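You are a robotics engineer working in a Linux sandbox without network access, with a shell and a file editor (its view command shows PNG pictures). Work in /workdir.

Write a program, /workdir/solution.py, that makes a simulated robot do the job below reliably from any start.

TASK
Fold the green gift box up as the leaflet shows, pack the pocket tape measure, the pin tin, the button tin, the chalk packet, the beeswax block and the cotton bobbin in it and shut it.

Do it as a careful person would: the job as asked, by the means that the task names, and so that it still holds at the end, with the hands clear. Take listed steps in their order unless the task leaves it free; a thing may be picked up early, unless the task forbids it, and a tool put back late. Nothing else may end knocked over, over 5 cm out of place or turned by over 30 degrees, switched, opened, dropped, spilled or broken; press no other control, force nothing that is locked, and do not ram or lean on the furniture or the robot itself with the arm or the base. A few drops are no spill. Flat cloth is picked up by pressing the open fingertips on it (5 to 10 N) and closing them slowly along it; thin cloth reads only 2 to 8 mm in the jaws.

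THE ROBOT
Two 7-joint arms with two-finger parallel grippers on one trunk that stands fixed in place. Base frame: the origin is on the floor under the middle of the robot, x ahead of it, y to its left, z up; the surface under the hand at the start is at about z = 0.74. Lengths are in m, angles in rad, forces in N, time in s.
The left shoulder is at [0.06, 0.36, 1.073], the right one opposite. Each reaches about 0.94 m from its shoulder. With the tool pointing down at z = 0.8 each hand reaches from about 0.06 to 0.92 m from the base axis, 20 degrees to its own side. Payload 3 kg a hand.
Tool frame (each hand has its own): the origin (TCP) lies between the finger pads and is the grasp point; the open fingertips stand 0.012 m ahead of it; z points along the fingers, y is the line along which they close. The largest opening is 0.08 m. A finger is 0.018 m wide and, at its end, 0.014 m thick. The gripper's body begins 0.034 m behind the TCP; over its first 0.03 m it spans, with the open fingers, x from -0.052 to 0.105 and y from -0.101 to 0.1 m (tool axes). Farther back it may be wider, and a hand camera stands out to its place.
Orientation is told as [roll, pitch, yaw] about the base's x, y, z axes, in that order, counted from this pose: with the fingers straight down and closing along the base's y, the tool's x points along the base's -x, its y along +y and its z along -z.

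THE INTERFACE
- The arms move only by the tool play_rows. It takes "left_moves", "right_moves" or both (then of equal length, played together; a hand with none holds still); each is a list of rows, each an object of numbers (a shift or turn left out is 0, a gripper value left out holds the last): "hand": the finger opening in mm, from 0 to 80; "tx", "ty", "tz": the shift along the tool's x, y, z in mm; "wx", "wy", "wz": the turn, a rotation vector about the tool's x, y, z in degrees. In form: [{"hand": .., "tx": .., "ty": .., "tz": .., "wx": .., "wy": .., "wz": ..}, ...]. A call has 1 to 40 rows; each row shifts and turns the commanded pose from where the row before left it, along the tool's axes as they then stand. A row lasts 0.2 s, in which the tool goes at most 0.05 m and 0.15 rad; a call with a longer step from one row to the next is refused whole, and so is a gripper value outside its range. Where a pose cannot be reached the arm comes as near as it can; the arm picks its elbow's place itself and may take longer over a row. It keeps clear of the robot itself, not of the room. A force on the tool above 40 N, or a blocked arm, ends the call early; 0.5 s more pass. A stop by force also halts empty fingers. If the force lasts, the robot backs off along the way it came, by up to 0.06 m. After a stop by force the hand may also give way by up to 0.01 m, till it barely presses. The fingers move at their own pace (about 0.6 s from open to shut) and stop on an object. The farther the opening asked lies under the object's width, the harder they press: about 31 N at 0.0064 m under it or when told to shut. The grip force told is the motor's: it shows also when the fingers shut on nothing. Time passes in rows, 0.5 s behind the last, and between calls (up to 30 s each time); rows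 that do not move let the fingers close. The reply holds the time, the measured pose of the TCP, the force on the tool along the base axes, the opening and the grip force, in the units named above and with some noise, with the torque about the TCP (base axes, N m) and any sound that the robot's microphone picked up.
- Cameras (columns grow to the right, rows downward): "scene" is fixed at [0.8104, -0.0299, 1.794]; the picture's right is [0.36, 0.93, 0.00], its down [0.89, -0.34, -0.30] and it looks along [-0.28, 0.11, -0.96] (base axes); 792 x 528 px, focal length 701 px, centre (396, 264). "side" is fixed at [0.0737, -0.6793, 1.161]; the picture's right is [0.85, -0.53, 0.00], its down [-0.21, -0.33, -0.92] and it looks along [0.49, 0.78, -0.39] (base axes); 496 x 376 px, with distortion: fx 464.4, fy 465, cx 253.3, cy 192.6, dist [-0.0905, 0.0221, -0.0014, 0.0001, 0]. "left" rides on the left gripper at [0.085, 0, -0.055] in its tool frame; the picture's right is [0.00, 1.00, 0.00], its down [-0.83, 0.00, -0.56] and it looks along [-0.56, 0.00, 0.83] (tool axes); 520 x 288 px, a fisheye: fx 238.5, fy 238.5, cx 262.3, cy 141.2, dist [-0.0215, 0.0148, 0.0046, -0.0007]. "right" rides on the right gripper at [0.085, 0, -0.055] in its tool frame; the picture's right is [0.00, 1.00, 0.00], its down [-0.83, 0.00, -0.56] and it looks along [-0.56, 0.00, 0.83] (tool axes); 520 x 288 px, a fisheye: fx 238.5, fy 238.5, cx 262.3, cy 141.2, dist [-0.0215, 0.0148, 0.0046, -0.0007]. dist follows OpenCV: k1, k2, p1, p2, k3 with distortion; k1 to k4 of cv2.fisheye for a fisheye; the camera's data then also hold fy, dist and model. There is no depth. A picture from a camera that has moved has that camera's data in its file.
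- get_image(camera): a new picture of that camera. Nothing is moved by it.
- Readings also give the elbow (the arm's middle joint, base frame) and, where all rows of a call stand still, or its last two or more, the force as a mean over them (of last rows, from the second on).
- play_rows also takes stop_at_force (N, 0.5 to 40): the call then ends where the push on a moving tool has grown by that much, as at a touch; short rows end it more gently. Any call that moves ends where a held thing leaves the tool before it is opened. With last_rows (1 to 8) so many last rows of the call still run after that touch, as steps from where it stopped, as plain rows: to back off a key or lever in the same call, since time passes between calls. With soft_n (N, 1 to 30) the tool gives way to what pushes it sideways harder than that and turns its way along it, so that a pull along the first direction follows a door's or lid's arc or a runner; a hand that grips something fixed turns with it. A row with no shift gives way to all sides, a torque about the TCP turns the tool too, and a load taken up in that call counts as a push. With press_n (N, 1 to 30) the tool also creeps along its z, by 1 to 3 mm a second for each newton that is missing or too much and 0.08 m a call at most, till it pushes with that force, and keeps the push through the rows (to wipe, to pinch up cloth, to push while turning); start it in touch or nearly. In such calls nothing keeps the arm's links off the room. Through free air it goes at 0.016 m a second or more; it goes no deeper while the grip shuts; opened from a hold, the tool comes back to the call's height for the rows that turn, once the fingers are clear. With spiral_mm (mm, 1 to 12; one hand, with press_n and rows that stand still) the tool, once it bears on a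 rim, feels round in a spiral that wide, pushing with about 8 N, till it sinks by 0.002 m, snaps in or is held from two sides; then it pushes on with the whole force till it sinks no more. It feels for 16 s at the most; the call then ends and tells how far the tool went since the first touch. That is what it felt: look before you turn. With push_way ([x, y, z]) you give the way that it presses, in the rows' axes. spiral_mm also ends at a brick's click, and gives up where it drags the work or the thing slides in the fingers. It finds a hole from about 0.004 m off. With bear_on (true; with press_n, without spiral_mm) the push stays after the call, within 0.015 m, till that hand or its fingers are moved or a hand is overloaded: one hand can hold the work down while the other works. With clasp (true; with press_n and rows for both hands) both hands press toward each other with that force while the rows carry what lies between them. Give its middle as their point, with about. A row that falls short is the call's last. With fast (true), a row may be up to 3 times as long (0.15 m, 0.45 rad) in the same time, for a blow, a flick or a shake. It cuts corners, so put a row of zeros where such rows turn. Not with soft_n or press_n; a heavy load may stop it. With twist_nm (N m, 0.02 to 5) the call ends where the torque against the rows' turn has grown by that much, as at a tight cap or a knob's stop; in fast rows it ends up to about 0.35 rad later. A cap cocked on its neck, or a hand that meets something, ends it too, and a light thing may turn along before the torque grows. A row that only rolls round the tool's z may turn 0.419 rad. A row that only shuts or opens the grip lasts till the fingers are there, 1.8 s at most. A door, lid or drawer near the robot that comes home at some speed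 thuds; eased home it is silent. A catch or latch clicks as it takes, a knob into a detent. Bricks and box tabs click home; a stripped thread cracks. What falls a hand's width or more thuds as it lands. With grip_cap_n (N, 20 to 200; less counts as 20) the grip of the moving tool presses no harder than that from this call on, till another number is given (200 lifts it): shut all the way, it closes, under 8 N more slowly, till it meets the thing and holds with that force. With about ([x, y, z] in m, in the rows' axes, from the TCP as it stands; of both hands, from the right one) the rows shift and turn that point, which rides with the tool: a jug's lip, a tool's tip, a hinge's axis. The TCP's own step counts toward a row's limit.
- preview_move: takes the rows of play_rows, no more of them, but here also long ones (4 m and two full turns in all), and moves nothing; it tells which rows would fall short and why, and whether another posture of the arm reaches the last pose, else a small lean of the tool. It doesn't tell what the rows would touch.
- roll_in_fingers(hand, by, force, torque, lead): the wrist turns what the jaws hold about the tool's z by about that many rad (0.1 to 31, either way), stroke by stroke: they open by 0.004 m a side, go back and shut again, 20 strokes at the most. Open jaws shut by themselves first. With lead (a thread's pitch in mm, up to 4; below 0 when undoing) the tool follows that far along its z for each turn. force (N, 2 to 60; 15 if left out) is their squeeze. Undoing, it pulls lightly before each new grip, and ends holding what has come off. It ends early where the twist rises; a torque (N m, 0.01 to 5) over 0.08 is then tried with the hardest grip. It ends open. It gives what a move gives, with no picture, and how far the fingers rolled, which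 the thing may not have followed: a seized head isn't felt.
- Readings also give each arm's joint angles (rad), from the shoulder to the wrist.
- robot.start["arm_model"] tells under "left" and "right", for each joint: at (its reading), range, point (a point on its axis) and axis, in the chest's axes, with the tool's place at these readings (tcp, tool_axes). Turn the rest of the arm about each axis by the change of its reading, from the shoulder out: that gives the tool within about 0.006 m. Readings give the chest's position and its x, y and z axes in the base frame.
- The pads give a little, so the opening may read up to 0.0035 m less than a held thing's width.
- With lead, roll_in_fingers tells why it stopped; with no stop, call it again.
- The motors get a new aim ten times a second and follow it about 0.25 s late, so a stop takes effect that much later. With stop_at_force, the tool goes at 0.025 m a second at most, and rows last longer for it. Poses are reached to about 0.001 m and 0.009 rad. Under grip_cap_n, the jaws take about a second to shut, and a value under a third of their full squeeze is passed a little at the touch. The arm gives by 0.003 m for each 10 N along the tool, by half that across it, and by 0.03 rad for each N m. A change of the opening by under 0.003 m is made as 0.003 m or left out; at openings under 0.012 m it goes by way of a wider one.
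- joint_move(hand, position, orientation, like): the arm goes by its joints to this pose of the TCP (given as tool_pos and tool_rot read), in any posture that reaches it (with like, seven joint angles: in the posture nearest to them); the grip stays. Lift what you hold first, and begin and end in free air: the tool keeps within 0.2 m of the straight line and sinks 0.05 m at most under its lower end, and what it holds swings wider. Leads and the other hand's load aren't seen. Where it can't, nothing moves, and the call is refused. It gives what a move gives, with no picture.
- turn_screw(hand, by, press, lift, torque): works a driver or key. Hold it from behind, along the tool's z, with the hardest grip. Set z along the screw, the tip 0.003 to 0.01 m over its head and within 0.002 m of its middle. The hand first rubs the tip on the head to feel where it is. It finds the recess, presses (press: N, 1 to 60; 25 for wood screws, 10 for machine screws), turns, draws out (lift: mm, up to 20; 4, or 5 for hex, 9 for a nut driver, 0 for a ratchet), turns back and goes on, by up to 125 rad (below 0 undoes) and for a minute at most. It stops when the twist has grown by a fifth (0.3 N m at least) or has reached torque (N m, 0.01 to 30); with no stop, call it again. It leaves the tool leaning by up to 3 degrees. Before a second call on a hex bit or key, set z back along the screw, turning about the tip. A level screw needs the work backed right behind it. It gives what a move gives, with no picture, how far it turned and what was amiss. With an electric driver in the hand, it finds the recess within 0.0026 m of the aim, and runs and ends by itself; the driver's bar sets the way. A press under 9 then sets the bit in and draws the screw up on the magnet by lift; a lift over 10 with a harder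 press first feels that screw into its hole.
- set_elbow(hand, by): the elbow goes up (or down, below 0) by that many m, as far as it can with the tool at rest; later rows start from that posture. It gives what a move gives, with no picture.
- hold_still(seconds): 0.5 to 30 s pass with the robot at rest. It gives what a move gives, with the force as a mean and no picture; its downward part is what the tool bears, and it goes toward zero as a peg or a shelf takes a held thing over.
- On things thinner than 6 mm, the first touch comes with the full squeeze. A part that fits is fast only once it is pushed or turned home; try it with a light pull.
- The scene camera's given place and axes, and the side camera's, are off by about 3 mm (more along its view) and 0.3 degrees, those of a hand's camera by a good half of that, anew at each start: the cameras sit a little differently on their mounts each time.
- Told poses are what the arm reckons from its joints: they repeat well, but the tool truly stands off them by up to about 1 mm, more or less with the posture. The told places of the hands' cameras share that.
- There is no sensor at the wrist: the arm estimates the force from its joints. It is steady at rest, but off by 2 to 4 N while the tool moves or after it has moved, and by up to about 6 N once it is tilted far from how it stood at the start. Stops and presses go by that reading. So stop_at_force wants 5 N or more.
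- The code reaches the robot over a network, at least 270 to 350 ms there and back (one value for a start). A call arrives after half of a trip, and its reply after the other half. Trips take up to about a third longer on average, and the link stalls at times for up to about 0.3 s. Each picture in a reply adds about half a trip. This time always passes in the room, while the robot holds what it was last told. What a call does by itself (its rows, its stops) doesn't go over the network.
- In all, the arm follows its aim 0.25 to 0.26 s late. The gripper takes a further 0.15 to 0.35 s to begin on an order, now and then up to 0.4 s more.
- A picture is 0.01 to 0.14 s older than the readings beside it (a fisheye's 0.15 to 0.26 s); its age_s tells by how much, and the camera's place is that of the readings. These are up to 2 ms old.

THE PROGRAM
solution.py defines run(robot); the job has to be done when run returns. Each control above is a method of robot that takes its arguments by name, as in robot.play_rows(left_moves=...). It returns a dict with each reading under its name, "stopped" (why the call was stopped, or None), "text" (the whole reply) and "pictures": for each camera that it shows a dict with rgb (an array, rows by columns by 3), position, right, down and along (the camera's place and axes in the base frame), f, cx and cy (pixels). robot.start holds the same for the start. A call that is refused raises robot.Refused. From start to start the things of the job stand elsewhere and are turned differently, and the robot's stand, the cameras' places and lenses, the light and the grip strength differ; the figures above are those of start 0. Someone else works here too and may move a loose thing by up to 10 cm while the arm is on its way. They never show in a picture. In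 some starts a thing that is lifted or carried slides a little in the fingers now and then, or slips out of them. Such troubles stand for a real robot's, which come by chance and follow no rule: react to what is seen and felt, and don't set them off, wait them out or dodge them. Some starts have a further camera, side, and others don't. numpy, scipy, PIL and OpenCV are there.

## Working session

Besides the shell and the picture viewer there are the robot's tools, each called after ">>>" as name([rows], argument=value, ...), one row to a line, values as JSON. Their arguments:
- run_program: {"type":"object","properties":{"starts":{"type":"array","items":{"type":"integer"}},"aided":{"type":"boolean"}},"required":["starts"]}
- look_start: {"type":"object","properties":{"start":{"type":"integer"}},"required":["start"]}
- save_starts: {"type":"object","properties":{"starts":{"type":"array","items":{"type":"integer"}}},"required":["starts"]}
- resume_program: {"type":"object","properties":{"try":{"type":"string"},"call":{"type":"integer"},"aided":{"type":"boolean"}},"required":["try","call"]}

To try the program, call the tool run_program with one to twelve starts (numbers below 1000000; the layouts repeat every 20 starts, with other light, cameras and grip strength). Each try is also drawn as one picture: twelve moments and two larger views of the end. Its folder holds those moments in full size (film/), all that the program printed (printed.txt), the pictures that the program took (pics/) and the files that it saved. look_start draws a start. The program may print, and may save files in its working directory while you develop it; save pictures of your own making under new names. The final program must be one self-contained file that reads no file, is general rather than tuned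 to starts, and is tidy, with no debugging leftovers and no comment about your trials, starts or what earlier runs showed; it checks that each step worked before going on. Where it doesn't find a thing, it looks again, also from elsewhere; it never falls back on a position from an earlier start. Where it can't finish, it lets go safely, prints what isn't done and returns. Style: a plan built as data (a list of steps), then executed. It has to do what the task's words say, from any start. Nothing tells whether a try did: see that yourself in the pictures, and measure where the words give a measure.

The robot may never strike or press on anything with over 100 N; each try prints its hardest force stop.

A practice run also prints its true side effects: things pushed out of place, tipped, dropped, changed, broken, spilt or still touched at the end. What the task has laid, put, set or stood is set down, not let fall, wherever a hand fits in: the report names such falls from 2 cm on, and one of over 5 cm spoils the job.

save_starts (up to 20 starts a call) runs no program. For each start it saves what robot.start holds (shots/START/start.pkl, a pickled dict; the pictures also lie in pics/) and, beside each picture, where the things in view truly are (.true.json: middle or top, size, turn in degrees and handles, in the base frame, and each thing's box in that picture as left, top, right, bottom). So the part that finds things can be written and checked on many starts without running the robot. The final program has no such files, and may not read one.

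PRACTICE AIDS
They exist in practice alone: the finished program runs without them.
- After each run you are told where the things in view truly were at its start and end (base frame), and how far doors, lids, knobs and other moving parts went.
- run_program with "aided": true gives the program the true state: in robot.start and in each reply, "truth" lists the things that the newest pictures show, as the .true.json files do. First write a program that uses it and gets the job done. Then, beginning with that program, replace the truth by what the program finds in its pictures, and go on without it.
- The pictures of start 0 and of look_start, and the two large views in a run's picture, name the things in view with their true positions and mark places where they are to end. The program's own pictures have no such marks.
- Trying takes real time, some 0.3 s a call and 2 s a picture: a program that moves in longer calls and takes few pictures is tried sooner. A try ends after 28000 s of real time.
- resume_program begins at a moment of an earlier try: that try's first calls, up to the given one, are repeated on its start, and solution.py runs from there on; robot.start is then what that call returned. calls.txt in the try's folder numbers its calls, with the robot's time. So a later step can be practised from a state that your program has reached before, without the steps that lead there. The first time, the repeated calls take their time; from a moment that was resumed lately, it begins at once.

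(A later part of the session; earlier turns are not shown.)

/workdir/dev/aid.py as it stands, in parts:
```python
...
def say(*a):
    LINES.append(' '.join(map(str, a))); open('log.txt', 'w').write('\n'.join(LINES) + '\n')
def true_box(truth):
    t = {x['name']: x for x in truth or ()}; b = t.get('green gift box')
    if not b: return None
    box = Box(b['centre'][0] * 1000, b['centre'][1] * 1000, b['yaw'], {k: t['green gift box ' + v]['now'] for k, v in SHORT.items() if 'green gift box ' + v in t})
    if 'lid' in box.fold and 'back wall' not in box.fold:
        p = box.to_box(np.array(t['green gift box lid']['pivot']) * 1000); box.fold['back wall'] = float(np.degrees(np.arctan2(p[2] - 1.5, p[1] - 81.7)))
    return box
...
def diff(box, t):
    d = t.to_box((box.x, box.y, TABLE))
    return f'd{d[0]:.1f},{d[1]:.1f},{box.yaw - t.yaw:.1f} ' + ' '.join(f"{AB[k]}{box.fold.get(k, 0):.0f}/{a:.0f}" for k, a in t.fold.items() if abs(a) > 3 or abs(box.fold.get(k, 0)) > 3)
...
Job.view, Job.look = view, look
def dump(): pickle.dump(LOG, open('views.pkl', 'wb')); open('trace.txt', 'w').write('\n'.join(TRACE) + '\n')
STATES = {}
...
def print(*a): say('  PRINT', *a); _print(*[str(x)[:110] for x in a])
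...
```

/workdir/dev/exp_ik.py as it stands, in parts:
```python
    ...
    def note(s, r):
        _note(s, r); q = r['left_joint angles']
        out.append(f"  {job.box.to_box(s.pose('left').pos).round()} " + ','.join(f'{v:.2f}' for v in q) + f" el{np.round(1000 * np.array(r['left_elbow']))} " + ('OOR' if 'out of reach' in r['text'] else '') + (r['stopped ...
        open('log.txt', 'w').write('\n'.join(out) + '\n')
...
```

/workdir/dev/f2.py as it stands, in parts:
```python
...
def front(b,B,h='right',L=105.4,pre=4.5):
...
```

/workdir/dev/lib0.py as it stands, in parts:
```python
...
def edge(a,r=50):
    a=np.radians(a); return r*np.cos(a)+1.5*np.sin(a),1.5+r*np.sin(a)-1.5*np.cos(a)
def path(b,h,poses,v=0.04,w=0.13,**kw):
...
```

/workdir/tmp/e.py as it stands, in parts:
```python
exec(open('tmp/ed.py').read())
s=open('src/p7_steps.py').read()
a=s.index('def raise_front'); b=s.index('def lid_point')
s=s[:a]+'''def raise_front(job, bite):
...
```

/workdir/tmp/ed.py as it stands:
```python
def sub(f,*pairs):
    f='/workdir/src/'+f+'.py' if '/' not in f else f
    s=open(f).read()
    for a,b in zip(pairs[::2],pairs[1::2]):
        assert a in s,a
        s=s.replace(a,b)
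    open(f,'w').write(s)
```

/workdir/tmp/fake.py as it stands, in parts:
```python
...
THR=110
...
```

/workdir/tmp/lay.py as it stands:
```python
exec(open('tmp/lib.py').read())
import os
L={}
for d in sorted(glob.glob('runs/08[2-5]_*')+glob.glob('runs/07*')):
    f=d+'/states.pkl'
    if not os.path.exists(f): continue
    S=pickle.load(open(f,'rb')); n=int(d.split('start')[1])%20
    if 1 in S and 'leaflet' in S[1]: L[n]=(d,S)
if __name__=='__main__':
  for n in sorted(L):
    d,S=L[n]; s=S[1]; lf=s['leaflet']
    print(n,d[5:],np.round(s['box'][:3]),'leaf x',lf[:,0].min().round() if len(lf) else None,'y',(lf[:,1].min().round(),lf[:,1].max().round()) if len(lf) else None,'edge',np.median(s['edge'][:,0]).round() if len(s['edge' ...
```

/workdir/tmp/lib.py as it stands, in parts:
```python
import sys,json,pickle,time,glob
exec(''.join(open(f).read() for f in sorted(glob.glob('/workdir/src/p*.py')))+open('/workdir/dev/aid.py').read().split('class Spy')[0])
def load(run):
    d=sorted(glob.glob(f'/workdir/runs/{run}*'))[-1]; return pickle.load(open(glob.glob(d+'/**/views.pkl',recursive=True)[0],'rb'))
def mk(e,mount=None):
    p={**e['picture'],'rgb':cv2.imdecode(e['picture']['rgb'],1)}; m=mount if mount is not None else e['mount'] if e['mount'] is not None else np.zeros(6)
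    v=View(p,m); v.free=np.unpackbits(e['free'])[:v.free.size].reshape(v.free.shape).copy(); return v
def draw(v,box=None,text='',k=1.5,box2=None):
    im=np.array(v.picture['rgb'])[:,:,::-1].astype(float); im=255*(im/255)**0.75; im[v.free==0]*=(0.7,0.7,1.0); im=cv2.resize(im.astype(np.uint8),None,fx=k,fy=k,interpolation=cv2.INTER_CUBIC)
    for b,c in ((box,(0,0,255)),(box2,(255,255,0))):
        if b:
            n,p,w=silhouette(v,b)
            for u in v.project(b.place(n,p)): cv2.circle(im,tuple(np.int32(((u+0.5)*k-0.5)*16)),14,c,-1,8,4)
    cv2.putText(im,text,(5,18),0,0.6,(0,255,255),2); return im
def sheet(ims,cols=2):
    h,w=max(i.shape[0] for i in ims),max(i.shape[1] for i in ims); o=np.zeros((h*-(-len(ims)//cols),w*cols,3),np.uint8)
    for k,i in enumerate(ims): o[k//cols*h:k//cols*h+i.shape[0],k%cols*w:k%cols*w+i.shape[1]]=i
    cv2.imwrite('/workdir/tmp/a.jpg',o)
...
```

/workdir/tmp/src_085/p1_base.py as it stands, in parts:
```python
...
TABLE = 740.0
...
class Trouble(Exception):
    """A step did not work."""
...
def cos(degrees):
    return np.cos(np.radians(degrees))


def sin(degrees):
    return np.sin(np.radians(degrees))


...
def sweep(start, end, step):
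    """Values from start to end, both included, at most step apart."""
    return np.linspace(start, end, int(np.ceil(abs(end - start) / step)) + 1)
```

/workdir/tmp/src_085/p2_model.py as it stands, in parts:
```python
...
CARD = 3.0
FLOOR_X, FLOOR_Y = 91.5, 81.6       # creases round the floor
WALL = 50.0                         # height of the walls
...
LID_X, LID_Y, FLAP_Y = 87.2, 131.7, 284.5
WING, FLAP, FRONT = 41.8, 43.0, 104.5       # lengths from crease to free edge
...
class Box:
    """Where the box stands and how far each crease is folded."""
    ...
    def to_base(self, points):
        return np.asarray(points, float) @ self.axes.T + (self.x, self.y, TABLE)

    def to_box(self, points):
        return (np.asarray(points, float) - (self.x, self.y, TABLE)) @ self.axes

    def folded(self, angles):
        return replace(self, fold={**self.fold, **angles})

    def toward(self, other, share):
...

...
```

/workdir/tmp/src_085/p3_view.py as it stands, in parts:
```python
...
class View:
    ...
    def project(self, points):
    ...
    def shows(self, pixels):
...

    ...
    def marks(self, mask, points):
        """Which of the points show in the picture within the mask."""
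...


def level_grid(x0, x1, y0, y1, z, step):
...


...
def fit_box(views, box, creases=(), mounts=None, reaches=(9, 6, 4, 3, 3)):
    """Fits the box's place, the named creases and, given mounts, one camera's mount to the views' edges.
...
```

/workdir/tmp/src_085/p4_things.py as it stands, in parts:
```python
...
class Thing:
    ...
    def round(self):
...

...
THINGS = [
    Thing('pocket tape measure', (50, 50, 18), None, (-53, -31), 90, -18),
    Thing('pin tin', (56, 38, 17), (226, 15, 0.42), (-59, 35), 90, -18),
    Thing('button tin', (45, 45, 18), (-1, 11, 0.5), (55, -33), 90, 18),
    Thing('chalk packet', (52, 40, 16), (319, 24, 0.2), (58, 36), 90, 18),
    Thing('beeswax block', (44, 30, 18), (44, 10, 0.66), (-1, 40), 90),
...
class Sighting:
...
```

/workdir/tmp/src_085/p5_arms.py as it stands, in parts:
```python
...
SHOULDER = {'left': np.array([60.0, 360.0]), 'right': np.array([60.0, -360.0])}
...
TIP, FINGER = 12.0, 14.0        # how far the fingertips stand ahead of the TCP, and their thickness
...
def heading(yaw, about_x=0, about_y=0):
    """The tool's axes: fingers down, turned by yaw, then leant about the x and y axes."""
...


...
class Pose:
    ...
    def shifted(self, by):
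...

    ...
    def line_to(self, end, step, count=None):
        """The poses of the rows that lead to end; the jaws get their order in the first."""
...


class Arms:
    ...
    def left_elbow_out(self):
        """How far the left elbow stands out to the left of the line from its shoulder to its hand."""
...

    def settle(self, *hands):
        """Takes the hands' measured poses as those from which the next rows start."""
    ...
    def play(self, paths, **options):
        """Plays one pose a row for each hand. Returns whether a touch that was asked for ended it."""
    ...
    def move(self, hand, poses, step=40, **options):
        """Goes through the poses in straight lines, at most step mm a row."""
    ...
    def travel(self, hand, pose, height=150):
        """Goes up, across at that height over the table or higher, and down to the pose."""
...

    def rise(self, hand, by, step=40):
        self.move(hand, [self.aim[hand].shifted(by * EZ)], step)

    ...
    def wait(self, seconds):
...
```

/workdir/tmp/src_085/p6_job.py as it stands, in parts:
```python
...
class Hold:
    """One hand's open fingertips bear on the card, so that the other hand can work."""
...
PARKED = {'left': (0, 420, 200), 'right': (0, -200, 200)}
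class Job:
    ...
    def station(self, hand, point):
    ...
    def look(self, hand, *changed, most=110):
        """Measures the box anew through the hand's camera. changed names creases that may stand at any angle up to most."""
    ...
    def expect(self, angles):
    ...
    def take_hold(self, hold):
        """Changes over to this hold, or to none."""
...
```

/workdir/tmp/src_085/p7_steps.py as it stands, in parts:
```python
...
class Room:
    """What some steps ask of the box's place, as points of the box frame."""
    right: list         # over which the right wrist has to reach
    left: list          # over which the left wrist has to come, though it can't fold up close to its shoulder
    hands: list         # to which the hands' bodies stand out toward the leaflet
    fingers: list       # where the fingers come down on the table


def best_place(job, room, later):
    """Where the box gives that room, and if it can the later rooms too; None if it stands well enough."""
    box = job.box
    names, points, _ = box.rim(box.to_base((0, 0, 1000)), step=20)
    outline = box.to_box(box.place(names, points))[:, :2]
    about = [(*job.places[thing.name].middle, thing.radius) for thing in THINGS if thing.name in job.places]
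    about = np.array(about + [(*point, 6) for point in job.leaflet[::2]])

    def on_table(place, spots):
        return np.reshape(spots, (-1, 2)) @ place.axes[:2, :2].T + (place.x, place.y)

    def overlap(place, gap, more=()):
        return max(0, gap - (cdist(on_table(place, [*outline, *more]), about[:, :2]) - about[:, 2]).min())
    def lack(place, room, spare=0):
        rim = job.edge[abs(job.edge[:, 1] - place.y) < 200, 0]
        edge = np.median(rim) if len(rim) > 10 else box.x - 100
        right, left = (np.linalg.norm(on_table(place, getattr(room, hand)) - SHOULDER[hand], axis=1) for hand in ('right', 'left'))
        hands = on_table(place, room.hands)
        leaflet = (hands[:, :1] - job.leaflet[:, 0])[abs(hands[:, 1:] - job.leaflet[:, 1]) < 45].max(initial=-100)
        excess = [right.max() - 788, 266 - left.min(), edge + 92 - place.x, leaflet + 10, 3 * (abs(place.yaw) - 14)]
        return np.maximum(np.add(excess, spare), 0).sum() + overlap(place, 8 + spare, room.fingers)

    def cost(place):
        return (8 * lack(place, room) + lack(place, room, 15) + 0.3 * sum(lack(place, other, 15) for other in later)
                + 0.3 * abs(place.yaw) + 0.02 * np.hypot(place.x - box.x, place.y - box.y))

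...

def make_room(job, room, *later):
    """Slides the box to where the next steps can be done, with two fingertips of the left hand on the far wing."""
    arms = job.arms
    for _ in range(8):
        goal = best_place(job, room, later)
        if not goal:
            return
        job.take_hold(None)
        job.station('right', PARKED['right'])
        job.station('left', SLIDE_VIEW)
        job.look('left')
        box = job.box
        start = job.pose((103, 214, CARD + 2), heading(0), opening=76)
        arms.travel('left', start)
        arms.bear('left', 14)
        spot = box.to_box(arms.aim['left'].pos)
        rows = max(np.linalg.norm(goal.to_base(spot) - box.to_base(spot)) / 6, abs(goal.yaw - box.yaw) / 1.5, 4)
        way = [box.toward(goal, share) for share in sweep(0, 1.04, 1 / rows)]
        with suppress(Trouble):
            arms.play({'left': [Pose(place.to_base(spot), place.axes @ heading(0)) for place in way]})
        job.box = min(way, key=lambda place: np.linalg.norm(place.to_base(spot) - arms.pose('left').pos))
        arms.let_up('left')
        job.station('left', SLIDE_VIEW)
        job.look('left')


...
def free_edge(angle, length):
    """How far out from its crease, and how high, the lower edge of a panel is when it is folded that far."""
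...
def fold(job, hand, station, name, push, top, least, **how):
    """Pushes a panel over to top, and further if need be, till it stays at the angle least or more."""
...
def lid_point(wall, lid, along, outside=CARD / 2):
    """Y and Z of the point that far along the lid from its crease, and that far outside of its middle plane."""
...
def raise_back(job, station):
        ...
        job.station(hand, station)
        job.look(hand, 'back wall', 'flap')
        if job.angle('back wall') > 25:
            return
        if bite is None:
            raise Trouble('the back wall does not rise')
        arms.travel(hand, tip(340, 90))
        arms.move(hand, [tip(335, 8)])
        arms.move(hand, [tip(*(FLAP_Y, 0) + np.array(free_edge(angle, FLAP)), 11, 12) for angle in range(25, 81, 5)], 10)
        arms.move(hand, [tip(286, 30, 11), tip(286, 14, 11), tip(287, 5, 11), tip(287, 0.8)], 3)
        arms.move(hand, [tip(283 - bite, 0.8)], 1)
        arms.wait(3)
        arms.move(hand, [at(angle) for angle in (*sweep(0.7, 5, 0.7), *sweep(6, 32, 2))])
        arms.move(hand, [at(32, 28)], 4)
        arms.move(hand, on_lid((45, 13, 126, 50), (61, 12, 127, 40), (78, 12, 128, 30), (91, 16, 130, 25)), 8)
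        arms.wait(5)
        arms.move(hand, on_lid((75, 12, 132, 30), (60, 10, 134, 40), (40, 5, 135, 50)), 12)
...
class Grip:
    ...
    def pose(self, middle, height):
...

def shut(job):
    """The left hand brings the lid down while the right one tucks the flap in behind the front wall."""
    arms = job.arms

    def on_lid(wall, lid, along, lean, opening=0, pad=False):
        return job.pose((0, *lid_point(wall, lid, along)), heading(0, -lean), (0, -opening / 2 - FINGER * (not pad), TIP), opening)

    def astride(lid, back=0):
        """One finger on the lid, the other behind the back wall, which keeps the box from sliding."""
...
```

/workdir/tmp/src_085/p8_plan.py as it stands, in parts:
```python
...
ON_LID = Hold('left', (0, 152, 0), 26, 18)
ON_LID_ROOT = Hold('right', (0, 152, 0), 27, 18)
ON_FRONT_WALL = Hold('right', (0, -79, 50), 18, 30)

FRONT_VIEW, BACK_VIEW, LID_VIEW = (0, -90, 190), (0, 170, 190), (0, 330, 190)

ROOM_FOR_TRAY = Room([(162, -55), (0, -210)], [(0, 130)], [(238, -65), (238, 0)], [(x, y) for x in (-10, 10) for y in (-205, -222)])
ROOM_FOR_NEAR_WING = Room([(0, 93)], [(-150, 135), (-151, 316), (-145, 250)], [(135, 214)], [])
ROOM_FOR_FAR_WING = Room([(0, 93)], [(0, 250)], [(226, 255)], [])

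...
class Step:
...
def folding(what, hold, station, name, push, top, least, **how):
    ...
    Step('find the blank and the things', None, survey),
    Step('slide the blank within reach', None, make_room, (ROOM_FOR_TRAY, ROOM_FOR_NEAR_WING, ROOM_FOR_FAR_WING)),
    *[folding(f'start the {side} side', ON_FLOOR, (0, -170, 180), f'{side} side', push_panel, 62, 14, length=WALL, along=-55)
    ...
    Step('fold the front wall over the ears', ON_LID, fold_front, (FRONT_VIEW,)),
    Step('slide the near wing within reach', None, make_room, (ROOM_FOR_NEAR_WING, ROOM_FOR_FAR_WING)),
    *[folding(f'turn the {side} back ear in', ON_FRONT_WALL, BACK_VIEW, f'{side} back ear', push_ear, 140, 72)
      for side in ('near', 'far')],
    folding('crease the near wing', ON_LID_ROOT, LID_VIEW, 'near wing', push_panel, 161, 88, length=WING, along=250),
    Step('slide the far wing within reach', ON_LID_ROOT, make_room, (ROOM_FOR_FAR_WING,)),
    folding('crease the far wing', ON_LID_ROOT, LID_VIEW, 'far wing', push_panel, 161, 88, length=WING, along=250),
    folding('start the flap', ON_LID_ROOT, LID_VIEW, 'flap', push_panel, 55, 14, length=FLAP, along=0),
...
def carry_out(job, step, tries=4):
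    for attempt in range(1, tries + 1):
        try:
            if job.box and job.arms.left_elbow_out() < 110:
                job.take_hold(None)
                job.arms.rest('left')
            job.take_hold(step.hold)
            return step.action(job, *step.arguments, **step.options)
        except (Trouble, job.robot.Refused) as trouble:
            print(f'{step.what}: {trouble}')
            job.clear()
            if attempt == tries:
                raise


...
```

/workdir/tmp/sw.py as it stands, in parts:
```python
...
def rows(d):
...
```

```bash
cd /workdir && cp -r src tmp/src_086 && cat tmp/ed.py && cat > tmp/room.py <<'EOF'
exec(open('tmp/lay.py').read().split("if __name__")[0])
def mkjob(s):
    job=type('J',(),{})(); job.box=Box(*s['box']); job.edge=s['edge']; job.leaflet=s['leaflet']; job.places={k:Sighting(*v) for k,v in s['places'].items()}; return job
def dist(b,p,h): return round(np.linalg.norm(b.to_base((*p,0))[:2]-SHOULDER[h]))
RB=globals().get('ROOM_FOR_LID') or Room([(-67,202),(0,93)],[(0,130)],[(226,255),(200,130)],[(x,-100) for x in (-100,-50,0,50,100)])
def gap(job,b):
    o=[]
    for t in THINGS:
        p=b.to_box((*job.places[t.name].middle,0)); o.append(np.hypot(max(abs(p[0])-93,0),max(abs(p[1]-100)-183,0))-t.radius)
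    return round(min(o))
if __name__=='__main__':
  for n in sorted(L):
    d,S=L[n]; job=mkjob(S[1]); b0=job.box
    a=job.box=best_place(job,ROOM_FOR_TRAY,(RB,)) or b0
    a=job.box=job.box.folded({n:90 for n in ('far side','near side','far front ear','near front ear','front wall')}).folded({'wall top':82,'inner wall':98})
    b=best_place(job,RB,()) or a
    lf=job.leaflet; h=b.to_base((226,255,0)); 
    print(n,np.round([b0.x,b0.y,b0.yaw]),'->',np.round([a.x,a.y,a.yaw]),'->',np.round([b.x,b.y,b.yaw]),'R',dist(b,(-67,202),'right'),'L',dist(a,(0,130),'left'),dist(b,(0,130),'left'),'gap',gap(job,b),'edge',round(b.x-np.median(job.edge[:,0])),'leaf',round(lf[abs(lf[:,1]-h[1])<45,0].min(initial=2000)-h[0]))
EOF
python tmp/room.py
```

```text
def sub(f,*pairs):
    f='/workdir/src/'+f+'.py' if '/' not in f else f
    s=open(f).read()
    for a,b in zip(pairs[::2],pairs[1::2]):
        assert a in s,a
        s=s.replace(a,b)
    open(f,'w').write(s)
0 [571. 203.  -5.] -> [400 255   8] -> [400 150   0] R 763 L 323 349 gap 38 edge 116 leaf 1374
1 [544. 173.  33.] -> [400 255   8] -> [390 165   0] R 773 L 323 336 gap 51 edge 106 leaf 136
2 [576. 107.   1.] -> [480 120   0] -> [480 120   0] R 768 L 434 434 gap 158 edge 148 leaf 32
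3 [624. 159.  13.] -> [500 150   8] -> [500 150   8] R 781 L 430 430 gap 124 edge 117 leaf 136
4 [506. 113. -20.] -> [490 120   0] -> [490 120   0] R 773 L 444 444 gap 156 edge 158 leaf 1284
5 [589. 187. -24.] -> [530  90   0] -> [530  90   0] R 766 L 490 490 gap 77 edge 96 leaf 201
6 [466.  37.  12.] -> [390 150   0] -> [390 150   0] R 759 L 340 340 gap 189 edge 157 leaf 25
7 [570.  37.   1.] -> [490  60   4] -> [490  60   4] R 709 L 454 454 gap 176 edge 107 leaf 32
8 [388. 112.   7.] -> [388. 112.   7.] -> [388. 112.   7.] R 705 L 334 334 gap 144 edge 158 leaf 1419
9 [563. 164.  25.] -> [490 225  -8] -> [490 120   0] R 773 L 448 444 gap 50 edge 107 leaf 117
10 [542. 231. -51.] -> [450 150   4] -> [450 150   4] R 771 L 389 389 gap 75 edge 115 leaf 1342
11 [502.  94.   2.] -> [502.  94.   2.] -> [502.  94.   2.] R 750 L 459 459 gap 105 edge 167 leaf 1280
13 [602. 269.  30.] -> [510 240 -12] -> [540 135  12] R 774 L 477 463 gap 39 edge 109 leaf 224
15 [636. 103.   8.] -> [530  90   0] -> [530  90   0] R 766 L 490 490 gap 155 edge 198 leaf 32
16 [510. 207.  19.] -> [390 225   8] -> [390 165   0] R 773 L 312 336 gap 80 edge 109 leaf 42
17 [463. 271.  -8.] -> [463. 271.  -8.] -> [420 150   0] R 770 L 424 369 gap 49 edge 91 leaf 137
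18 [570. 181.  12.] -> [490 240  -8] -> [490 150   8] R 777 L 448 420 gap 43 edge 107 leaf 1322
19 [464. 166.   8.] -> [464. 166.   8.] -> [464. 166.   8.] R 781 L 393 393 gap 147 edge 150 leaf 323
```

```bash
cd /workdir && cat > tmp/e1.py <<'EOF'
exec(open('tmp/ed.py').read())
sub('p7_steps',
"""    left: list          # over which the left wrist has to come, though it can't fold up close to its shoulder
""", "",
"""    fingers: list       # where the fingers come down on the table
""", """    fingers: list       # where the fingers need room on the table
""",
"""def best_place(job, room, later):
    \"\"\"Where the box gives that room, and if it can the later rooms too; None if it stands well enough.\"\"\"""",
"""def best_place(job, room, later):
    \"\"\"Where the box gives that room, and if it can the later room too; None if it stands well enough.

    The box also has to stay on the table, and away from the left shoulder, close to which that arm can't fold up.
    \"\"\"""",
"""        right, left = (np.linalg.norm(on_table(place, getattr(room, hand)) - SHOULDER[hand], axis=1) for hand in ('right', 'left'))
""", """        right = np.linalg.norm(on_table(place, room.right) - SHOULDER['right'], axis=1).max()
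        left = np.linalg.norm(on_table(place, (0, 130)) - SHOULDER['left'])
""",
"""[right.max() - 788, 266 - left.min(), edge""", """[right - 788, 0.3 * (335 - left), edge""",
"""0.3 * sum(lack(place, other, 15) for other in later)""", """0.4 * min(lack(place, later, 15), 40)""",
"""def make_room(job, room, *later):""", """def make_room(job, room, later):""",
"""        job.look('left')
        box = job.box
        start""", """        job.look('left')
        arms.lower_elbow('left')
        box = job.box
        start""",
"""np.array(free_edge(angle, FLAP)), 11, 12) for angle in range(25, 81, 5)], 10)""",
"""np.array(free_edge(angle, FLAP)), 11, np.interp(angle, (25, 60), (12, 6)))
                         for angle in sweep(25, 92, 5)], 10)""",
)
s=open('src/p7_steps.py').read()
s=s[:s.index('def shut(job)')]+'''def is_shut(job):
    """Whether the lid lies level on the box. If not, it is taken to have sprung open."""
    job.station('left', PARKED['left'])
    job.station('right', (0, -130, 200))
    job.expect({'back wall': 88, 'lid': 92, 'flap': 88})
    view = job.view('right')
    top = job.box.to_base(level_grid(-70, 71, -60, 51, WALL + CARD, 5))
    if view.marks(1 - view.is_card, top).mean() < 0.05:
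        box, share = fit_box([view], job.box, ['back wall', 'lid'])
        if share > 0.6 and box.fold['back wall'] + box.fold['lid'] > 174:
            return True
    job.expect({'back wall': 45, 'lid': 38, 'flap': 53})
    return False


def shut(job):
    """The left hand brings the lid down while the right one tucks the flap in behind the front wall."""
    arms, span = job.arms, 80

    def on_lid(wall, lid, along, lean, opening=0, pad=False):
        return job.pose((0, *lid_point(wall, lid, along)), heading(0, -lean), (0, -opening / 2 - FINGER * (not pad), TIP), opening)

    def astride(lid):
        """One finger on the lid, the other behind the back wall, which keeps the box from sliding back."""
        slope, drop = 90 - lid, span / 4 - 7
        roll = slope + np.degrees(np.arcsin((CARD / 2 - 2.6 * sin(slope) + drop * cos(slope)) / span))
        return job.pose((0, FLOOR_Y + 2.6, WALL + CARD / 2 - drop), heading(0, -roll), (0, span / 2, TIP), span)

    def on_flap(lid, flap, along, away=0):
        way = 90 + lid + flap
        y, z = (lid_point(90, lid, FLAP_Y - LID_Y, 0) + along * np.array([cos(way), sin(way)])
                + (CARD / 2 + away) * np.array([sin(way), -cos(way)]))
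        return from_front(y, z)

    def from_front(y, z):
        return job.pose((0, y, z), heading(90, 35), (-9, 0, TIP), 0)

    job.take_hold(replace(ON_FRONT_WALL, force=15))
    arms.travel('left', job.pose((0, 335, 200), heading(0, -20), opening=0), 200)
    arms.move('left', [job.pose((0, 290, 120), heading(0, -45), (0, -FINGER, TIP)), on_lid(30, 6, 128, 52)])
    arms.move('left', [on_lid(50, 8, 128, 50), on_lid(70, 10, 128, 40), on_lid(90, 14, 128, 30), on_lid(91, 34, 128, 20)], 8)
    arms.move('left', [on_lid(91, 34, 128 - 0.525 * opening, 20 + opening / 8, opening) for opening in range(0, 81, 4)])
    arms.wait(1)
    job.holding = None
    arms.move('right', [arms.pose('right').shifted(job.box.axes @ way) for way in ((0, -3, 8), (0, -150, 20))], 15)
    arms.move('right', [job.pose((0, -190, 150), heading(90), (0, 0, 0), 0)])
    arms.move('left', [on_lid(90, lid, 86, 30, 80) for lid in range(36, 61, 4)] + [astride(69)], 4)
    job.expect({'back wall': 89, 'lid': 66, 'flap': 53})
    for _ in range(3):
        before = job.box
        job.look('right')
        slid = job.box.to_box(before.to_base((0, FLOOR_Y, 0)))[1] - FLOOR_Y
        if slid < 2:
            break
        span = max(54, span - slid / cos(30))
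        arms.move('left', [astride(69)], 2)
    arms.move('right', [from_front(-150, 130), on_flap(69, 52, 32, 13)], 25)
    arms.move('right', [on_flap(69, flap, along) for flap, along in ((52, 32), (65, 31), (80, 29.5), (95, 28), (108, 26))], 3)
    for lid, along in ((72, 25), (75, 22), (78, 18.5)):
        arms.play({'right': arms.aim['right'].line_to(on_flap(lid, 108, along), 0, 5),
                   'left': arms.aim['left'].line_to(astride(lid), 0, 5)})
    arms.move('right', [from_front(-90, 72)], 5)
    arms.move('right', [from_front(-200, 130)])
    blocked = arms.move('left', [astride(lid) for lid in (81, 85, 90, 92)], 3, stop_at_force=14 * 80 / span)
    arms.wait(0.5 if blocked else 6)
    arms.move('left', [arms.aim['left'].shifted(job.box.axes @ (0, 10, 20))], 5)
    arms.rise('left', 160)
    if not is_shut(job):
        raise Trouble('the lid does not stay shut')


'''
open('src/p7_steps.py','w').write(s)
sub('p5_arms',
"""    def rise(self, hand, by""", """    def lower_elbow(self, hand):
        \"\"\"With the elbow low the wrist stays bent, and the fingers don't dig in as they drag along the table.\"\"\"
        with suppress(self.robot.Refused):
            self.note(self.robot.set_elbow(hand=hand, by=1.15 - self.reading[f'{hand}_elbow'][2]))
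        self.settle(hand)

    def rise(self, hand, by""")
sub('p8_plan',
"""ON_LID_ROOT = Hold""", """ON_LID_END = Hold('left', (14, 278, 0), 28, 22)
ON_LID_ROOT = Hold""",
"""FRONT_VIEW, BACK_VIEW, LID_VIEW = (0, -90, 190), (0, 170, 190), (0, 330, 190)""",
"""FRONT_VIEW, TRAY_VIEW, BACK_VIEW, LID_VIEW = (0, -90, 190), (0, 90, 190), (0, 170, 190), (0, 330, 190)""",
"""[(162, -55), (0, -210)], [(0, 130)], ""","""[(162, -55), (0, -210)], """,
"""ROOM_FOR_NEAR_WING = Room([(0, 93)], [(-150, 135), (-151, 316), (-145, 250)], [(135, 214)], [])
ROOM_FOR_FAR_WING = Room([(0, 93)], [(0, 250)], [(226, 255)], [])""",
"""ROOM_FOR_LID = Room([(-67, 202), (0, 93)], [(226, 255), (200, 130)], [(x, -100) for x in range(-100, 101, 50)])""",
"""(ROOM_FOR_TRAY, ROOM_FOR_NEAR_WING, ROOM_FOR_FAR_WING)""","""(ROOM_FOR_TRAY, ROOM_FOR_LID)""",
"""    Step('slide the near wing within reach', None, make_room, (ROOM_FOR_NEAR_WING, ROOM_FOR_FAR_WING)),
    *[folding(f'turn the {side} back ear in', ON_FRONT_WALL, BACK_VIEW, f'{side} back ear', push_ear, 140, 72)
      for side in ('near', 'far')],
    folding('crease the near wing', ON_LID_ROOT, LID_VIEW, 'near wing', push_panel, 161, 88, length=WING, along=250),
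    Step('slide the far wing within reach', ON_LID_ROOT, make_room, (ROOM_FOR_FAR_WING,)),
""","""    Step('slide the lid within reach', None, make_room, (ROOM_FOR_LID, ROOM_FOR_LID)),
    folding('turn the far back ear in', ON_FRONT_WALL, BACK_VIEW, 'far back ear', push_ear, 140, 72),
    folding('turn the near back ear in', ON_LID_END, TRAY_VIEW, 'near back ear', push_ear, 140, 72),
    folding('crease the near wing', ON_LID_END, TRAY_VIEW, 'near wing', push_panel, 161, 88, length=WING, along=202, lean=0),
""",
"""job.arms.left_elbow_out() < 110:""","""not 110 < job.arms.left_elbow_out() < 280:""")
EOF
python tmp/e1.py && sed -i 's/best_place(job,ROOM_FOR_TRAY,(RB,))/best_place(job,ROOM_FOR_TRAY,RB)/; s/best_place(job,RB,())/best_place(job,RB,RB)/' tmp/room.py && python tmp/room.py; python - <<'EOF'
import re,sys,numpy as np
sys.path.insert(0,'/workdir/tmp'); sys.path.insert(0,'/workdir/dev')
import os; os.chdir('/workdir'); import sw
for s in (223,224,233,237,238,222):
    d=f'runs/085_start{s}'; st={int(re.search(r'call (\d+)',l)[1]):l.split()[0] for l in open(d+'/log.txt') if l[0].isdigit()}
    o=[]
    for n,qs,l in sw.rows(d):
        if n in st or n+1 in st and 0:
            p,R,P,A=sw.ARM['left'].fk(np.array(qs[0])); ah=p[:2]-(.06,.36); e=P[3][:2]-(.06,.36); o.append(f"{st[n]}:{1000*np.linalg.det([ah,e])/np.linalg.norm(ah):.0f}")
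    print(s,*o)
EOF
```

```text
0 [571. 203.  -5.] -> [440 240   0] -> [450 150   4] R 771 L 380 389 gap 33 edge 166 leaf 1342
1 [544. 173.  33.] -> [460 240  -4] -> [510 120   4] R 771 L 409 455 gap 41 edge 226 leaf 25
2 [576. 107.   1.] -> [480 120   0] -> [480 120   0] R 768 L 434 434 gap 158 edge 148 leaf 32
3 [624. 159.  13.] -> [500 195  -4] -> [490 120   0] R 773 L 450 444 gap 98 edge 107 leaf 88
4 [506. 113. -20.] -> [490 120   0] -> [490 120   0] R 773 L 444 444 gap 156 edge 158 leaf 1284
5 [589. 187. -24.] -> [530  90   0] -> [530  90   0] R 766 L 490 490 gap 77 edge 96 leaf 201
6 [466.  37.  12.] -> [400  90   4] -> [400  90   4] R 697 L 359 359 gap 123 edge 167 leaf 26
7 [570.  37.   1.] -> [490  60   4] -> [490  60   4] R 709 L 454 454 gap 176 edge 107 leaf 32
8 [388. 112.   7.] -> [388. 112.   7.] -> [388. 112.   7.] R 705 L 334 334 gap 144 edge 158 leaf 1419
9 [563. 164.  25.] -> [480 240  -8] -> [490 120   0] R 773 L 438 444 gap 50 edge 107 leaf 117
10 [542. 231. -51.] -> [450 150   4] -> [450 150   4] R 771 L 389 389 gap 75 edge 115 leaf 1342
11 [502.  94.   2.] -> [502.  94.   2.] -> [502.  94.   2.] R 750 L 459 459 gap 105 edge 167 leaf 1280
13 [602. 269.  30.] -> [510 240 -12] -> [540 135  12] R 774 L 477 463 gap 39 edge 109 leaf 224
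15 [636. 103.   8.] -> [530  90   0] -> [530  90   0] R 766 L 490 490 gap 155 edge 198 leaf 32
16 [510. 207.  19.] -> [410 270  -8] -> [440 150   8] R 757 L 370 371 gap 53 edge 159 leaf 30
17 [463. 271.  -8.] -> [463. 271.  -8.] -> [440 135   0] R 764 L 424 392 gap 29 edge 111 leaf 117
18 [570. 181.  12.] -> [490 255 -12] -> [490 150   8] R 777 L 458 420 gap 43 edge 107 leaf 1322
19 [464. 166.   8.] -> [464. 166.   8.] -> [464. 166.   8.] R 781 L 393 393 gap 147 edge 150 leaf 323
223 9:262 10:255
224 9:266 10:259
233 9:248
237 2:224 9:247
238 9:218
222 9:261 10:254
```

```bash
cd /workdir && cat > tmp/e2.py <<'EOF'
exec(open('tmp/ed.py').read())
s=open('src/p7_steps.py').read()
a=s.index('def is_shut(job)'); b=s.index('def shut(job)')
s=s[:a]+'''def measure_lid(job, wall, lid, flap):
    """Fits the box, which may have slid toward its front, to the right hand's view, starting from these angles."""
    view, box = job.view('right'), job.box.folded({'back wall': wall, 'lid': lid, 'flap': flap})
    starts = [replace(box, x=x, y=y) for x, y, _ in box.to_base([(0, -slid, 0) for slid in (0, 9, 18, 27)])]
    return view, *max((fit_box([view], start, ['back wall', 'lid']) for start in starts), key=lambda fit: fit[1])


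def is_shut(job):
    """Whether the lid lies level on the box and hides all that is in it."""
    job.station('left', PARKED['left'])
    job.station('right', (0, -130, 200))
    view, box, share = measure_lid(job, 88, 92, 88)
    top = box.to_base(level_grid(-70, 71, -60, 61, WALL + CARD, 5))
    return share > 0.6 and view.marks(1 - view.is_card, top).mean() < 0.05 and box.fold['back wall'] + box.fold['lid'] > 174


'''+s[b:]
open('src/p7_steps.py','w').write(s)
sub('p7_steps',
"""    job.expect({'back wall': 89, 'lid': 66, 'flap': 53})
    for _ in range(3):
        before = job.box
        job.look('right')
        slid = job.box.to_box(before.to_base((0, FLOOR_Y, 0)))[1] - FLOOR_Y
        if slid < 2:
""","""    job.expect({'back wall': 45, 'lid': 38})
    for _ in range(3):
        _, box, share = measure_lid(job, 89, 66, 53)
        if share < 0.4:
            raise Trouble('the lid does not come down as it should')
        slid = box.to_box(job.box.to_base((0, FLOOR_Y, 0)))[1] - FLOOR_Y
        job.box = job.box.toward(box, 1)
        if slid < 2:
""")
sub('p8_plan','< 280:','< 290:')
sub('/workdir/dev/aid.py',"def dump():","""_ml = measure_lid
def measure_lid(job, *a):
    v, b, s = _ml(job, *a); t = true_box(job.robot.truth)
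    say('  lid', job.robot.n, a, f'share{s:.2f}', diff(b, t) if t else f"{b.x:.0f},{b.y:.0f} B{b.fold['back wall']:.0f} L{b.fold['lid']:.0f}"); return v, b, s
def dump():""")
EOF
python tmp/e2.py && cat > tmp/t1.py <<'EOF'
exec(open('tmp/lib.py').read())
ims=[]
for run in sorted(glob.glob('runs/08[0-5]_*')+glob.glob('runs/07*')+glob.glob('runs/06*')):
    try: V=load(run[5:])
    except Exception: continue
    for e in V:
        if e['changed']==('lid',) and e['cam']=='right' and e['prior'] and e['prior'][3].get('lid')==92:
            v=mk(e); job=type('J',(),{})(); job.box=Box(*e['prior']); job.view=lambda c:v
            t0=time.time(); _,b,s=measure_lid(job,88,92,88); top=b.to_base(level_grid(-70,71,-60,61,53,5)); t=true_box(e['truth'])
            print(run[5:],e['n'],f"share {s:.2f} notgreen {v.marks(1-v.is_card,top).mean():.2f} shown {v.shows(v.project(top)).mean():.2f} sum {b.fold['back wall']+b.fold['lid']:.0f}",t and diff(b,t)[:20],t and (t.fold.get('back wall'),t.fold.get('lid')),f'{time.time()-t0:.1f}s')
            ims.append(draw(v,b,run[5:],1))
sheet(ims[-9:],3)
EOF
python tmp/t1.py
```

```text
084_start201 452 share 0.86 notgreen 0.06 shown 0.66 sum 180 d-0.4,-1.6,-0.4 nfe9 (87.31816982679116, 94.4) 1.4s
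085_start222 413 share 0.77 notgreen 0.59 shown 0.81 sum 186 d-0.0,-0.6,-0.1 ns89 (None, None) 1.4s
085_start223 449 share 0.84 notgreen 0.05 shown 0.56 sum 179 d-1.7,1.7,-0.5 nfe90 (87.33968526738047, 94.5) 1.4s
085_start224 355 share 0.70 notgreen 0.05 shown 0.62 sum 180 d1.3,1.3,0.1 nfe90/9 (86.90372037639865, 94.5) 1.4s
085_start230 412 share 0.86 notgreen 0.52 shown 0.76 sum 183 d0.5,1.7,-1.2 ns91/8 (None, None) 1.4s
085_start233 410 share 0.73 notgreen 0.05 shown 0.63 sum 180 d1.3,-1.3,-0.5 nfe90 (88.24538219534165, 94.5) 1.4s
085_start237 508 share 0.76 notgreen 0.07 shown 0.62 sum 179 d-1.8,-0.5,-0.6 nfe9 (88.46985643046035, 93.9) 1.4s
085_start238 362 share 0.66 notgreen 0.06 shown 0.66 sum 177 d0.2,-1.1,-0.3 nfe90 (87.27786376345215, 94.0) 1.4s
```

View /workdir/tmp/a.jpg

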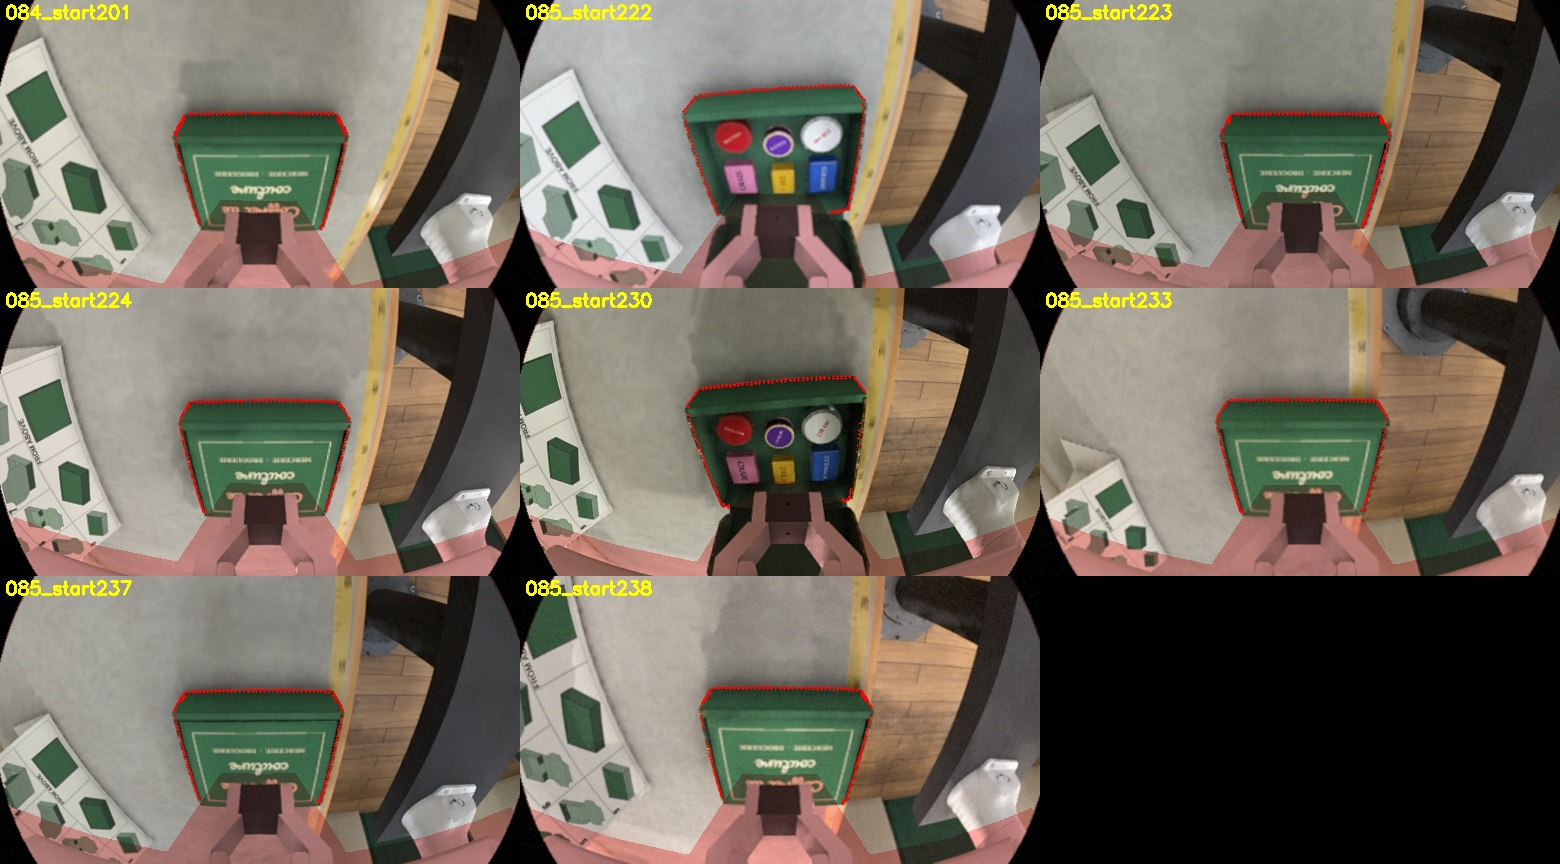

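```bash
cd /workdir && cat > tmp/e3.py <<'EOF'
exec(open('tmp/ed.py').read())
s=open('src/p7_steps.py').read()
a=s.index('def measure_lid(job'); b=s.index('def shut(job)')
s=s[:a]+'''def measure_slide(job):
    """Finds the box anew while its lid is held half shut. Returns how far it has slid toward its front."""
    view, before = job.view('right'), job.box
    held = before.folded({'back wall': 89, 'lid': 66})
    starts = [replace(held, x=x, y=y) for x, y, _ in held.to_base([(0, -slid, 0) for slid in (0, 9, 18, 27)])]
    box, share = max((fit_box([view], start, ['back wall', 'lid']) for start in starts), key=lambda fit: fit[1])
    if share < 0.4:
        raise Trouble('the box does not look as it should')
    job.box = before.toward(box, 1)
    return box.to_box(before.to_base((0, FLOOR_Y, 0)))[1] - FLOOR_Y


def covered(job):
    """Whether the lid hides what is in the box."""
    job.station('left', PARKED['left'])
    job.station('right', (0, -130, 200))
    view, top = job.view('right'), job.box.to_base(level_grid(-70, 71, -60, 61, WALL + CARD, 5))
    return view.marks(view.is_card, top).sum() > 3 * view.marks(1 - view.is_card, top).sum()


'''+s[b:]
open('src/p7_steps.py','w').write(s)
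sub('p7_steps',
"""        _, box, share = measure_lid(job, 89, 66, 53)
        if share < 0.4:
            raise Trouble('the lid does not come down as it should')
        slid = box.to_box(job.box.to_base((0, FLOOR_Y, 0)))[1] - FLOOR_Y
        job.box = job.box.toward(box, 1)
""","""        slid = measure_slide(job)
""",
"""    blocked = arms.move('left', [astride(lid) for lid in (81, 85, 90, 92)], 3, stop_at_force=14 * 80 / span)
    arms.wait(0.5 if blocked else 6)
""","""    arms.move('left', [astride(lid) for lid in (81, 85, 90, 92)], 3, stop_at_force=14 * 80 / span)
    pressing = arms.pose('left')
    level = (pressing.pos + pressing.rot @ (0, -span / 2, TIP))[2] < TABLE + WALL + CARD + 3
    arms.wait(6 if level else 0.5)
""","if not is_shut(job):","if not (level and covered(job)):")
s=open('dev/aid.py').read(); a=s.index('_ml = measure_lid'); b=s.index('def dump():')
s=s[:a]+'''_ms = measure_slide
def measure_slide(job):
    slid = _ms(job); t = true_box(job.robot.truth)
    say('  slide', job.robot.n, f'{slid:.1f}', diff(job.box, t) if t else ''); return slid
'''+s[b:]
open('dev/aid.py','w').write(s)
EOF
python tmp/e3.py && cat tmp/fake.py
```

```text
"""kinematic dry run: which poses are out of reach, smallest hand gap"""
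exec(open('tmp/lib.py').read())
sys.path.insert(0,'dev'); sys.path.insert(0,'tmp'); import kin, geo, sw
ST=pickle.load(open('shots/11/start.pkl','rb')); ARM={h:kin.Arm(ST,h) for h in OTHER}
Arms.bear=lambda *a:None
class Fake:
    Refused=RuntimeError
    def __init__(s,gaps): s.start=ST; s.r={**ST,'text':'heard: click, click','stopped':None}; s.q={h:np.array(ST[h+'_joint angles']) for h in OTHER}; s.bad={}; s.what=''; s.gaps=gaps; s.n=0; s.info={}; s.rows=0
    def upd(s,h):
        s.r[h+'_joint angles']=s.q[h].copy(); s.r[h+'_elbow']=ARM[h].fk(s.q[h])[2][3]
    def joint_move(s,hand,position,orientation,like):
        R=Rotation.from_euler('xyz',orientation).as_matrix()@DOWN
        s.q[hand],e=ARM[hand].ik(np.array(like),np.array(position),R); assert e<1e-3,e
        s.r[hand+'_tool_pos']=np.array(position); s.r[hand+'_tool_rot']=orientation; s.upd(hand); s.info.setdefault(s.what,{}).setdefault('jm',[]).append(hand[0]); return dict(s.r)
    def play_rows(s,**kw):
        s.n+=1; rows={h:kw.get(h+'_moves',[]) for h in OTHER}; s.rows+=max(map(len,rows.values()))
        for h in OTHER:
            p=np.array(s.r[h+'_tool_pos']); R=Rotation.from_euler('xyz',s.r[h+'_tool_rot']).as_matrix()@DOWN
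            for k,r in enumerate(rows[h]):
                assert np.linalg.norm([r['tx'],r['ty'],r['tz']])<=50 and np.linalg.norm([r['wx'],r['wy'],r['wz']])<8.5
                p=p+R@[r['tx'],r['ty'],r['tz']]/1000; R=R@turn([r['wx'],r['wy'],r['wz']],1)
                if 'hand' in r: s.r[h+'_grip_width']=max(r['hand'],getattr(s,'width',6))/1000
                if k%2==1 or k==len(rows[h])-1:
                    s.q[h],e=ARM[h].ik(s.q[h],p,R,12)
                    if e>0.003: s.bad[s.what+' '+h[0]]=max(s.bad.get(s.what+' '+h[0],0),round(e*1000))
                    I=s.info.setdefault(s.what,{}); I.setdefault(h,[]).append(sw.swivel(h,s.q[h])[0])
                    I.setdefault('lim'+h[0],[]).append(np.minimum(s.q[h]-ARM[h].rng[:,0],ARM[h].rng[:,1]-s.q[h]))
                    I.setdefault('g',[]).append(kin.gap(ARM['left'].caps(s.q['left']),ARM['right'].caps(s.q['right']))[0]*1000)
                    if s.gaps:
                        o=OTHER[h]; po=np.array(s.r[o+'_tool_pos'])
                        if np.linalg.norm(p-po)<0.3:
                            g=geo.handgap(p*1000,R,s.r[h+'_grip_width']*1000,po*1000,Rotation.from_euler('xyz',s.r[o+'_tool_rot']).as_matrix()@DOWN,s.r[o+'_grip_width']*1000)
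                            if g[0]<28: s.bad[s.what+' gap']=min(s.bad.get(s.what+' gap',(99,)),g)
            s.r[h+'_tool_pos']=p; s.r[h+'_tool_rot']=Rotation.from_matrix(R@DOWN).as_euler('xyz'); s.upd(h)
        return dict(s.r)
    def hold_still(s,**k): return dict(s.r)
THR=110
class NoView:
    is_card=None
    def marks(s,*a): return np.zeros(3)
def dry(x,y,yaw,gaps=False):
    f=Fake(gaps); job=Job(f); job.box=Box(x,y,yaw); st={}
    def look(hand,*ch,**k):
        for c in ch: job.expect({c:st.get(c,0)})
    job.look=look; job.view=lambda c:NoView()
    job.station('left',PARKED['left']); job.station('right',PARKED['right'])
    for n,step in enumerate(PLAN):
        f.what=str(n)
        if step.action is survey: continue
        try:
            eo=job.arms.left_elbow_out(); f.info.setdefault(f.what,{})['eo']=round(eo)
            if eo<THR: job.take_hold(None); job.arms.rest('left')
            job.take_hold(step.hold)
            if step.action is make_room:
                job.take_hold(None); job.station('right',PARKED['right']); job.station('left',SLIDE_VIEW); job.arms.travel('left',job.pose((103, 214, CARD + 2), heading(0), opening=76)); job.station('left',SLIDE_VIEW)
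            elif step.action is fold:
                h,sta,name,push,top,least=step.arguments; job.station(h,sta); push(job,h,name,top,6.5,**step.options); job.station(h,sta); st[name]=0.58*top-3; job.expect(st)
            elif step.action is raise_back:
                n=[0]
                def lk(hand,*c,**k): job.expect({'back wall':43*n[0]}); n[0]=1
                job.look=lk; step.action(job,*step.arguments); job.look=lambda *a,**k:None
            elif step.action is pack:
                th=step.arguments[0]; f.width=th.size[1]; job.arms.travel('right',Pose(np.array([550,-150,760.]),heading(45),th.size[1])); put(job,th,th.size[1]); f.width=6; job.station('right',TOP_VIEW)
            elif step.action is fold_front:
                job.arms.clicks=0; f.r['text']=''; 
                try: step.action(job,*step.arguments)
                except Trouble: pass
            else: step.action(job,*step.arguments)
        except Trouble as t: f.bad[step.what+' T']=str(t)
    o=[]
    for k,I in f.info.items():
        o.append(f"{k}:eo{I.get('eo')}"+''.join(f" {h[0]}{min(I[h]):.0f}..{max(I[h]):.0f}"+(lambda m:f'(q{m.argmin()+1} {m.min():.2f})' if m.min()<0.1 else '')(np.min(I['lim'+h[0]],0)) for h in OTHER if h in I)+(f" g{min(I['g']):.0f}" if 'g' in I and min(I['g'])<60 else '')+(' JM'+''.join(I['jm']) if 'jm' in I else ''))
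    return f.bad,' | '.join(o)
if __name__=='__main__':
    a=list(map(float,sys.argv[1:]))
    for i in range(0,len(a),3): print(a[i:i+3],*dry(*a[i:i+3],gaps=len(a)==3),sep='\n')
```

```bash
cd /workdir && python - <<'EOF'
exec(open('tmp/ed.py').read())
sub('/workdir/tmp/fake.py',"THR=110","THR=110\nmeasure_slide=lambda j:6; covered=lambda j:True","if eo<THR:","if not THR<eo<290:")
EOF
(python tmp/fake.py 490 120 0 &  python tmp/fake.py 540 135 12; wait); python tmp/fake.py 400 90 4 464 166 8 440 135 0 | grep -E '^\{|^\['
```

```text
[490.0, 120.0, 0.0]
{'10 gap': (15, 'body', 'black'), '12 gap': (16, 'black', 'body')}
:eoNone l0..1 r-2..1 | 1:eo4 l-15..48 r1..1 JMl | 2:eo-79 l-19..48 r1..13 JMl | 3:eo192 r-1..13 | 4:eo192 l22..34 r2..16 | 5:eo177 r12..28 | 6:eo177 r6..14 | 7:eo177 r-4..15(q7 0.05) | 8:eo177 r4..12 | 9:eo177 l-30..29 r1..4 | 10:eo-80 l-20..48(q1 0.06) r2..23 g32 JMl | 11:eo119 l25..38 r-1..22 g29 | 12:eo225 r18..22 g12 | 13:eo225 l16..38 r18..25 g45 | 14:eo90 l14..48 r19..25 g44 JMl | 15:eo171 l22..65 r12..27 | 16:eo156 r7..27 | 17:eo156 r7..23 | 18:eo156 r8..23 | 19:eo156 r9..27 | 20:eo156 r10..28 | 21:eo156 r11..24 | 22:eo156 l-18..39(q1 0.05) r16..38 g59
[540.0, 135.0, 12.0]
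{'2 r': 6, '5 r': 4, '6 r': 127, '7 r': 471, '8 r': 340, '9 r': 199, '10 r': 188, '10 gap': (15, 'body', 'black'), '11 r': 197, '12 r': 127, '12 gap': (16, 'black', 'body'), '13 r': 128, '15 r': 181, '16 r': 303, '17 r': 313, '18 r': 313, '19 r': 313, '20 r': 313, '21 r': 322, '22 r': 197}
:eoNone l0..3 r-2..4 | 1:eo15 l-12..47 r4..4 JMl | 2:eo-63 l-18..47 r-178..16 JMl | 3:eo184 r-1..14 | 4:eo184 l21..33 r5..16 | 5:eo174 r9..25 | 6:eo174 r-175..178 g58 | 7:eo174 r69..100 | 8:eo174 r-179..178(q2 0.00) g26 | 9:eo174 l-11..29 r-167..-143 g16 | 10:eo-60 l-18..48(q1 0.07) r-142..178 g33 JMl | 11:eo104 l24..46 r-179..176 g-29 | 12:eo234 r-180..165 g-23 | 13:eo234 l20..42 r-172..176 g7 | 14:eo111 l-29..20 g-25 | 15:eo-61 l-19..73 r-172..159 g33 JMl | 16:eo190 r87..157 | 17:eo190 r82..95(q2 0.02) | 18:eo190 r82..95(q2 0.02) | 19:eo190 r82..134(q2 0.09) | 20:eo190 r82..130(q2 0.09) | 21:eo190 r82..130(q2 0.09) | 22:eo190 l-6..51(q1 0.01) r-180..176 g42
[400.0, 90.0, 4.0]
{}
[464.0, 166.0, 8.0]
{}
[440.0, 135.0, 0.0]
{}
```

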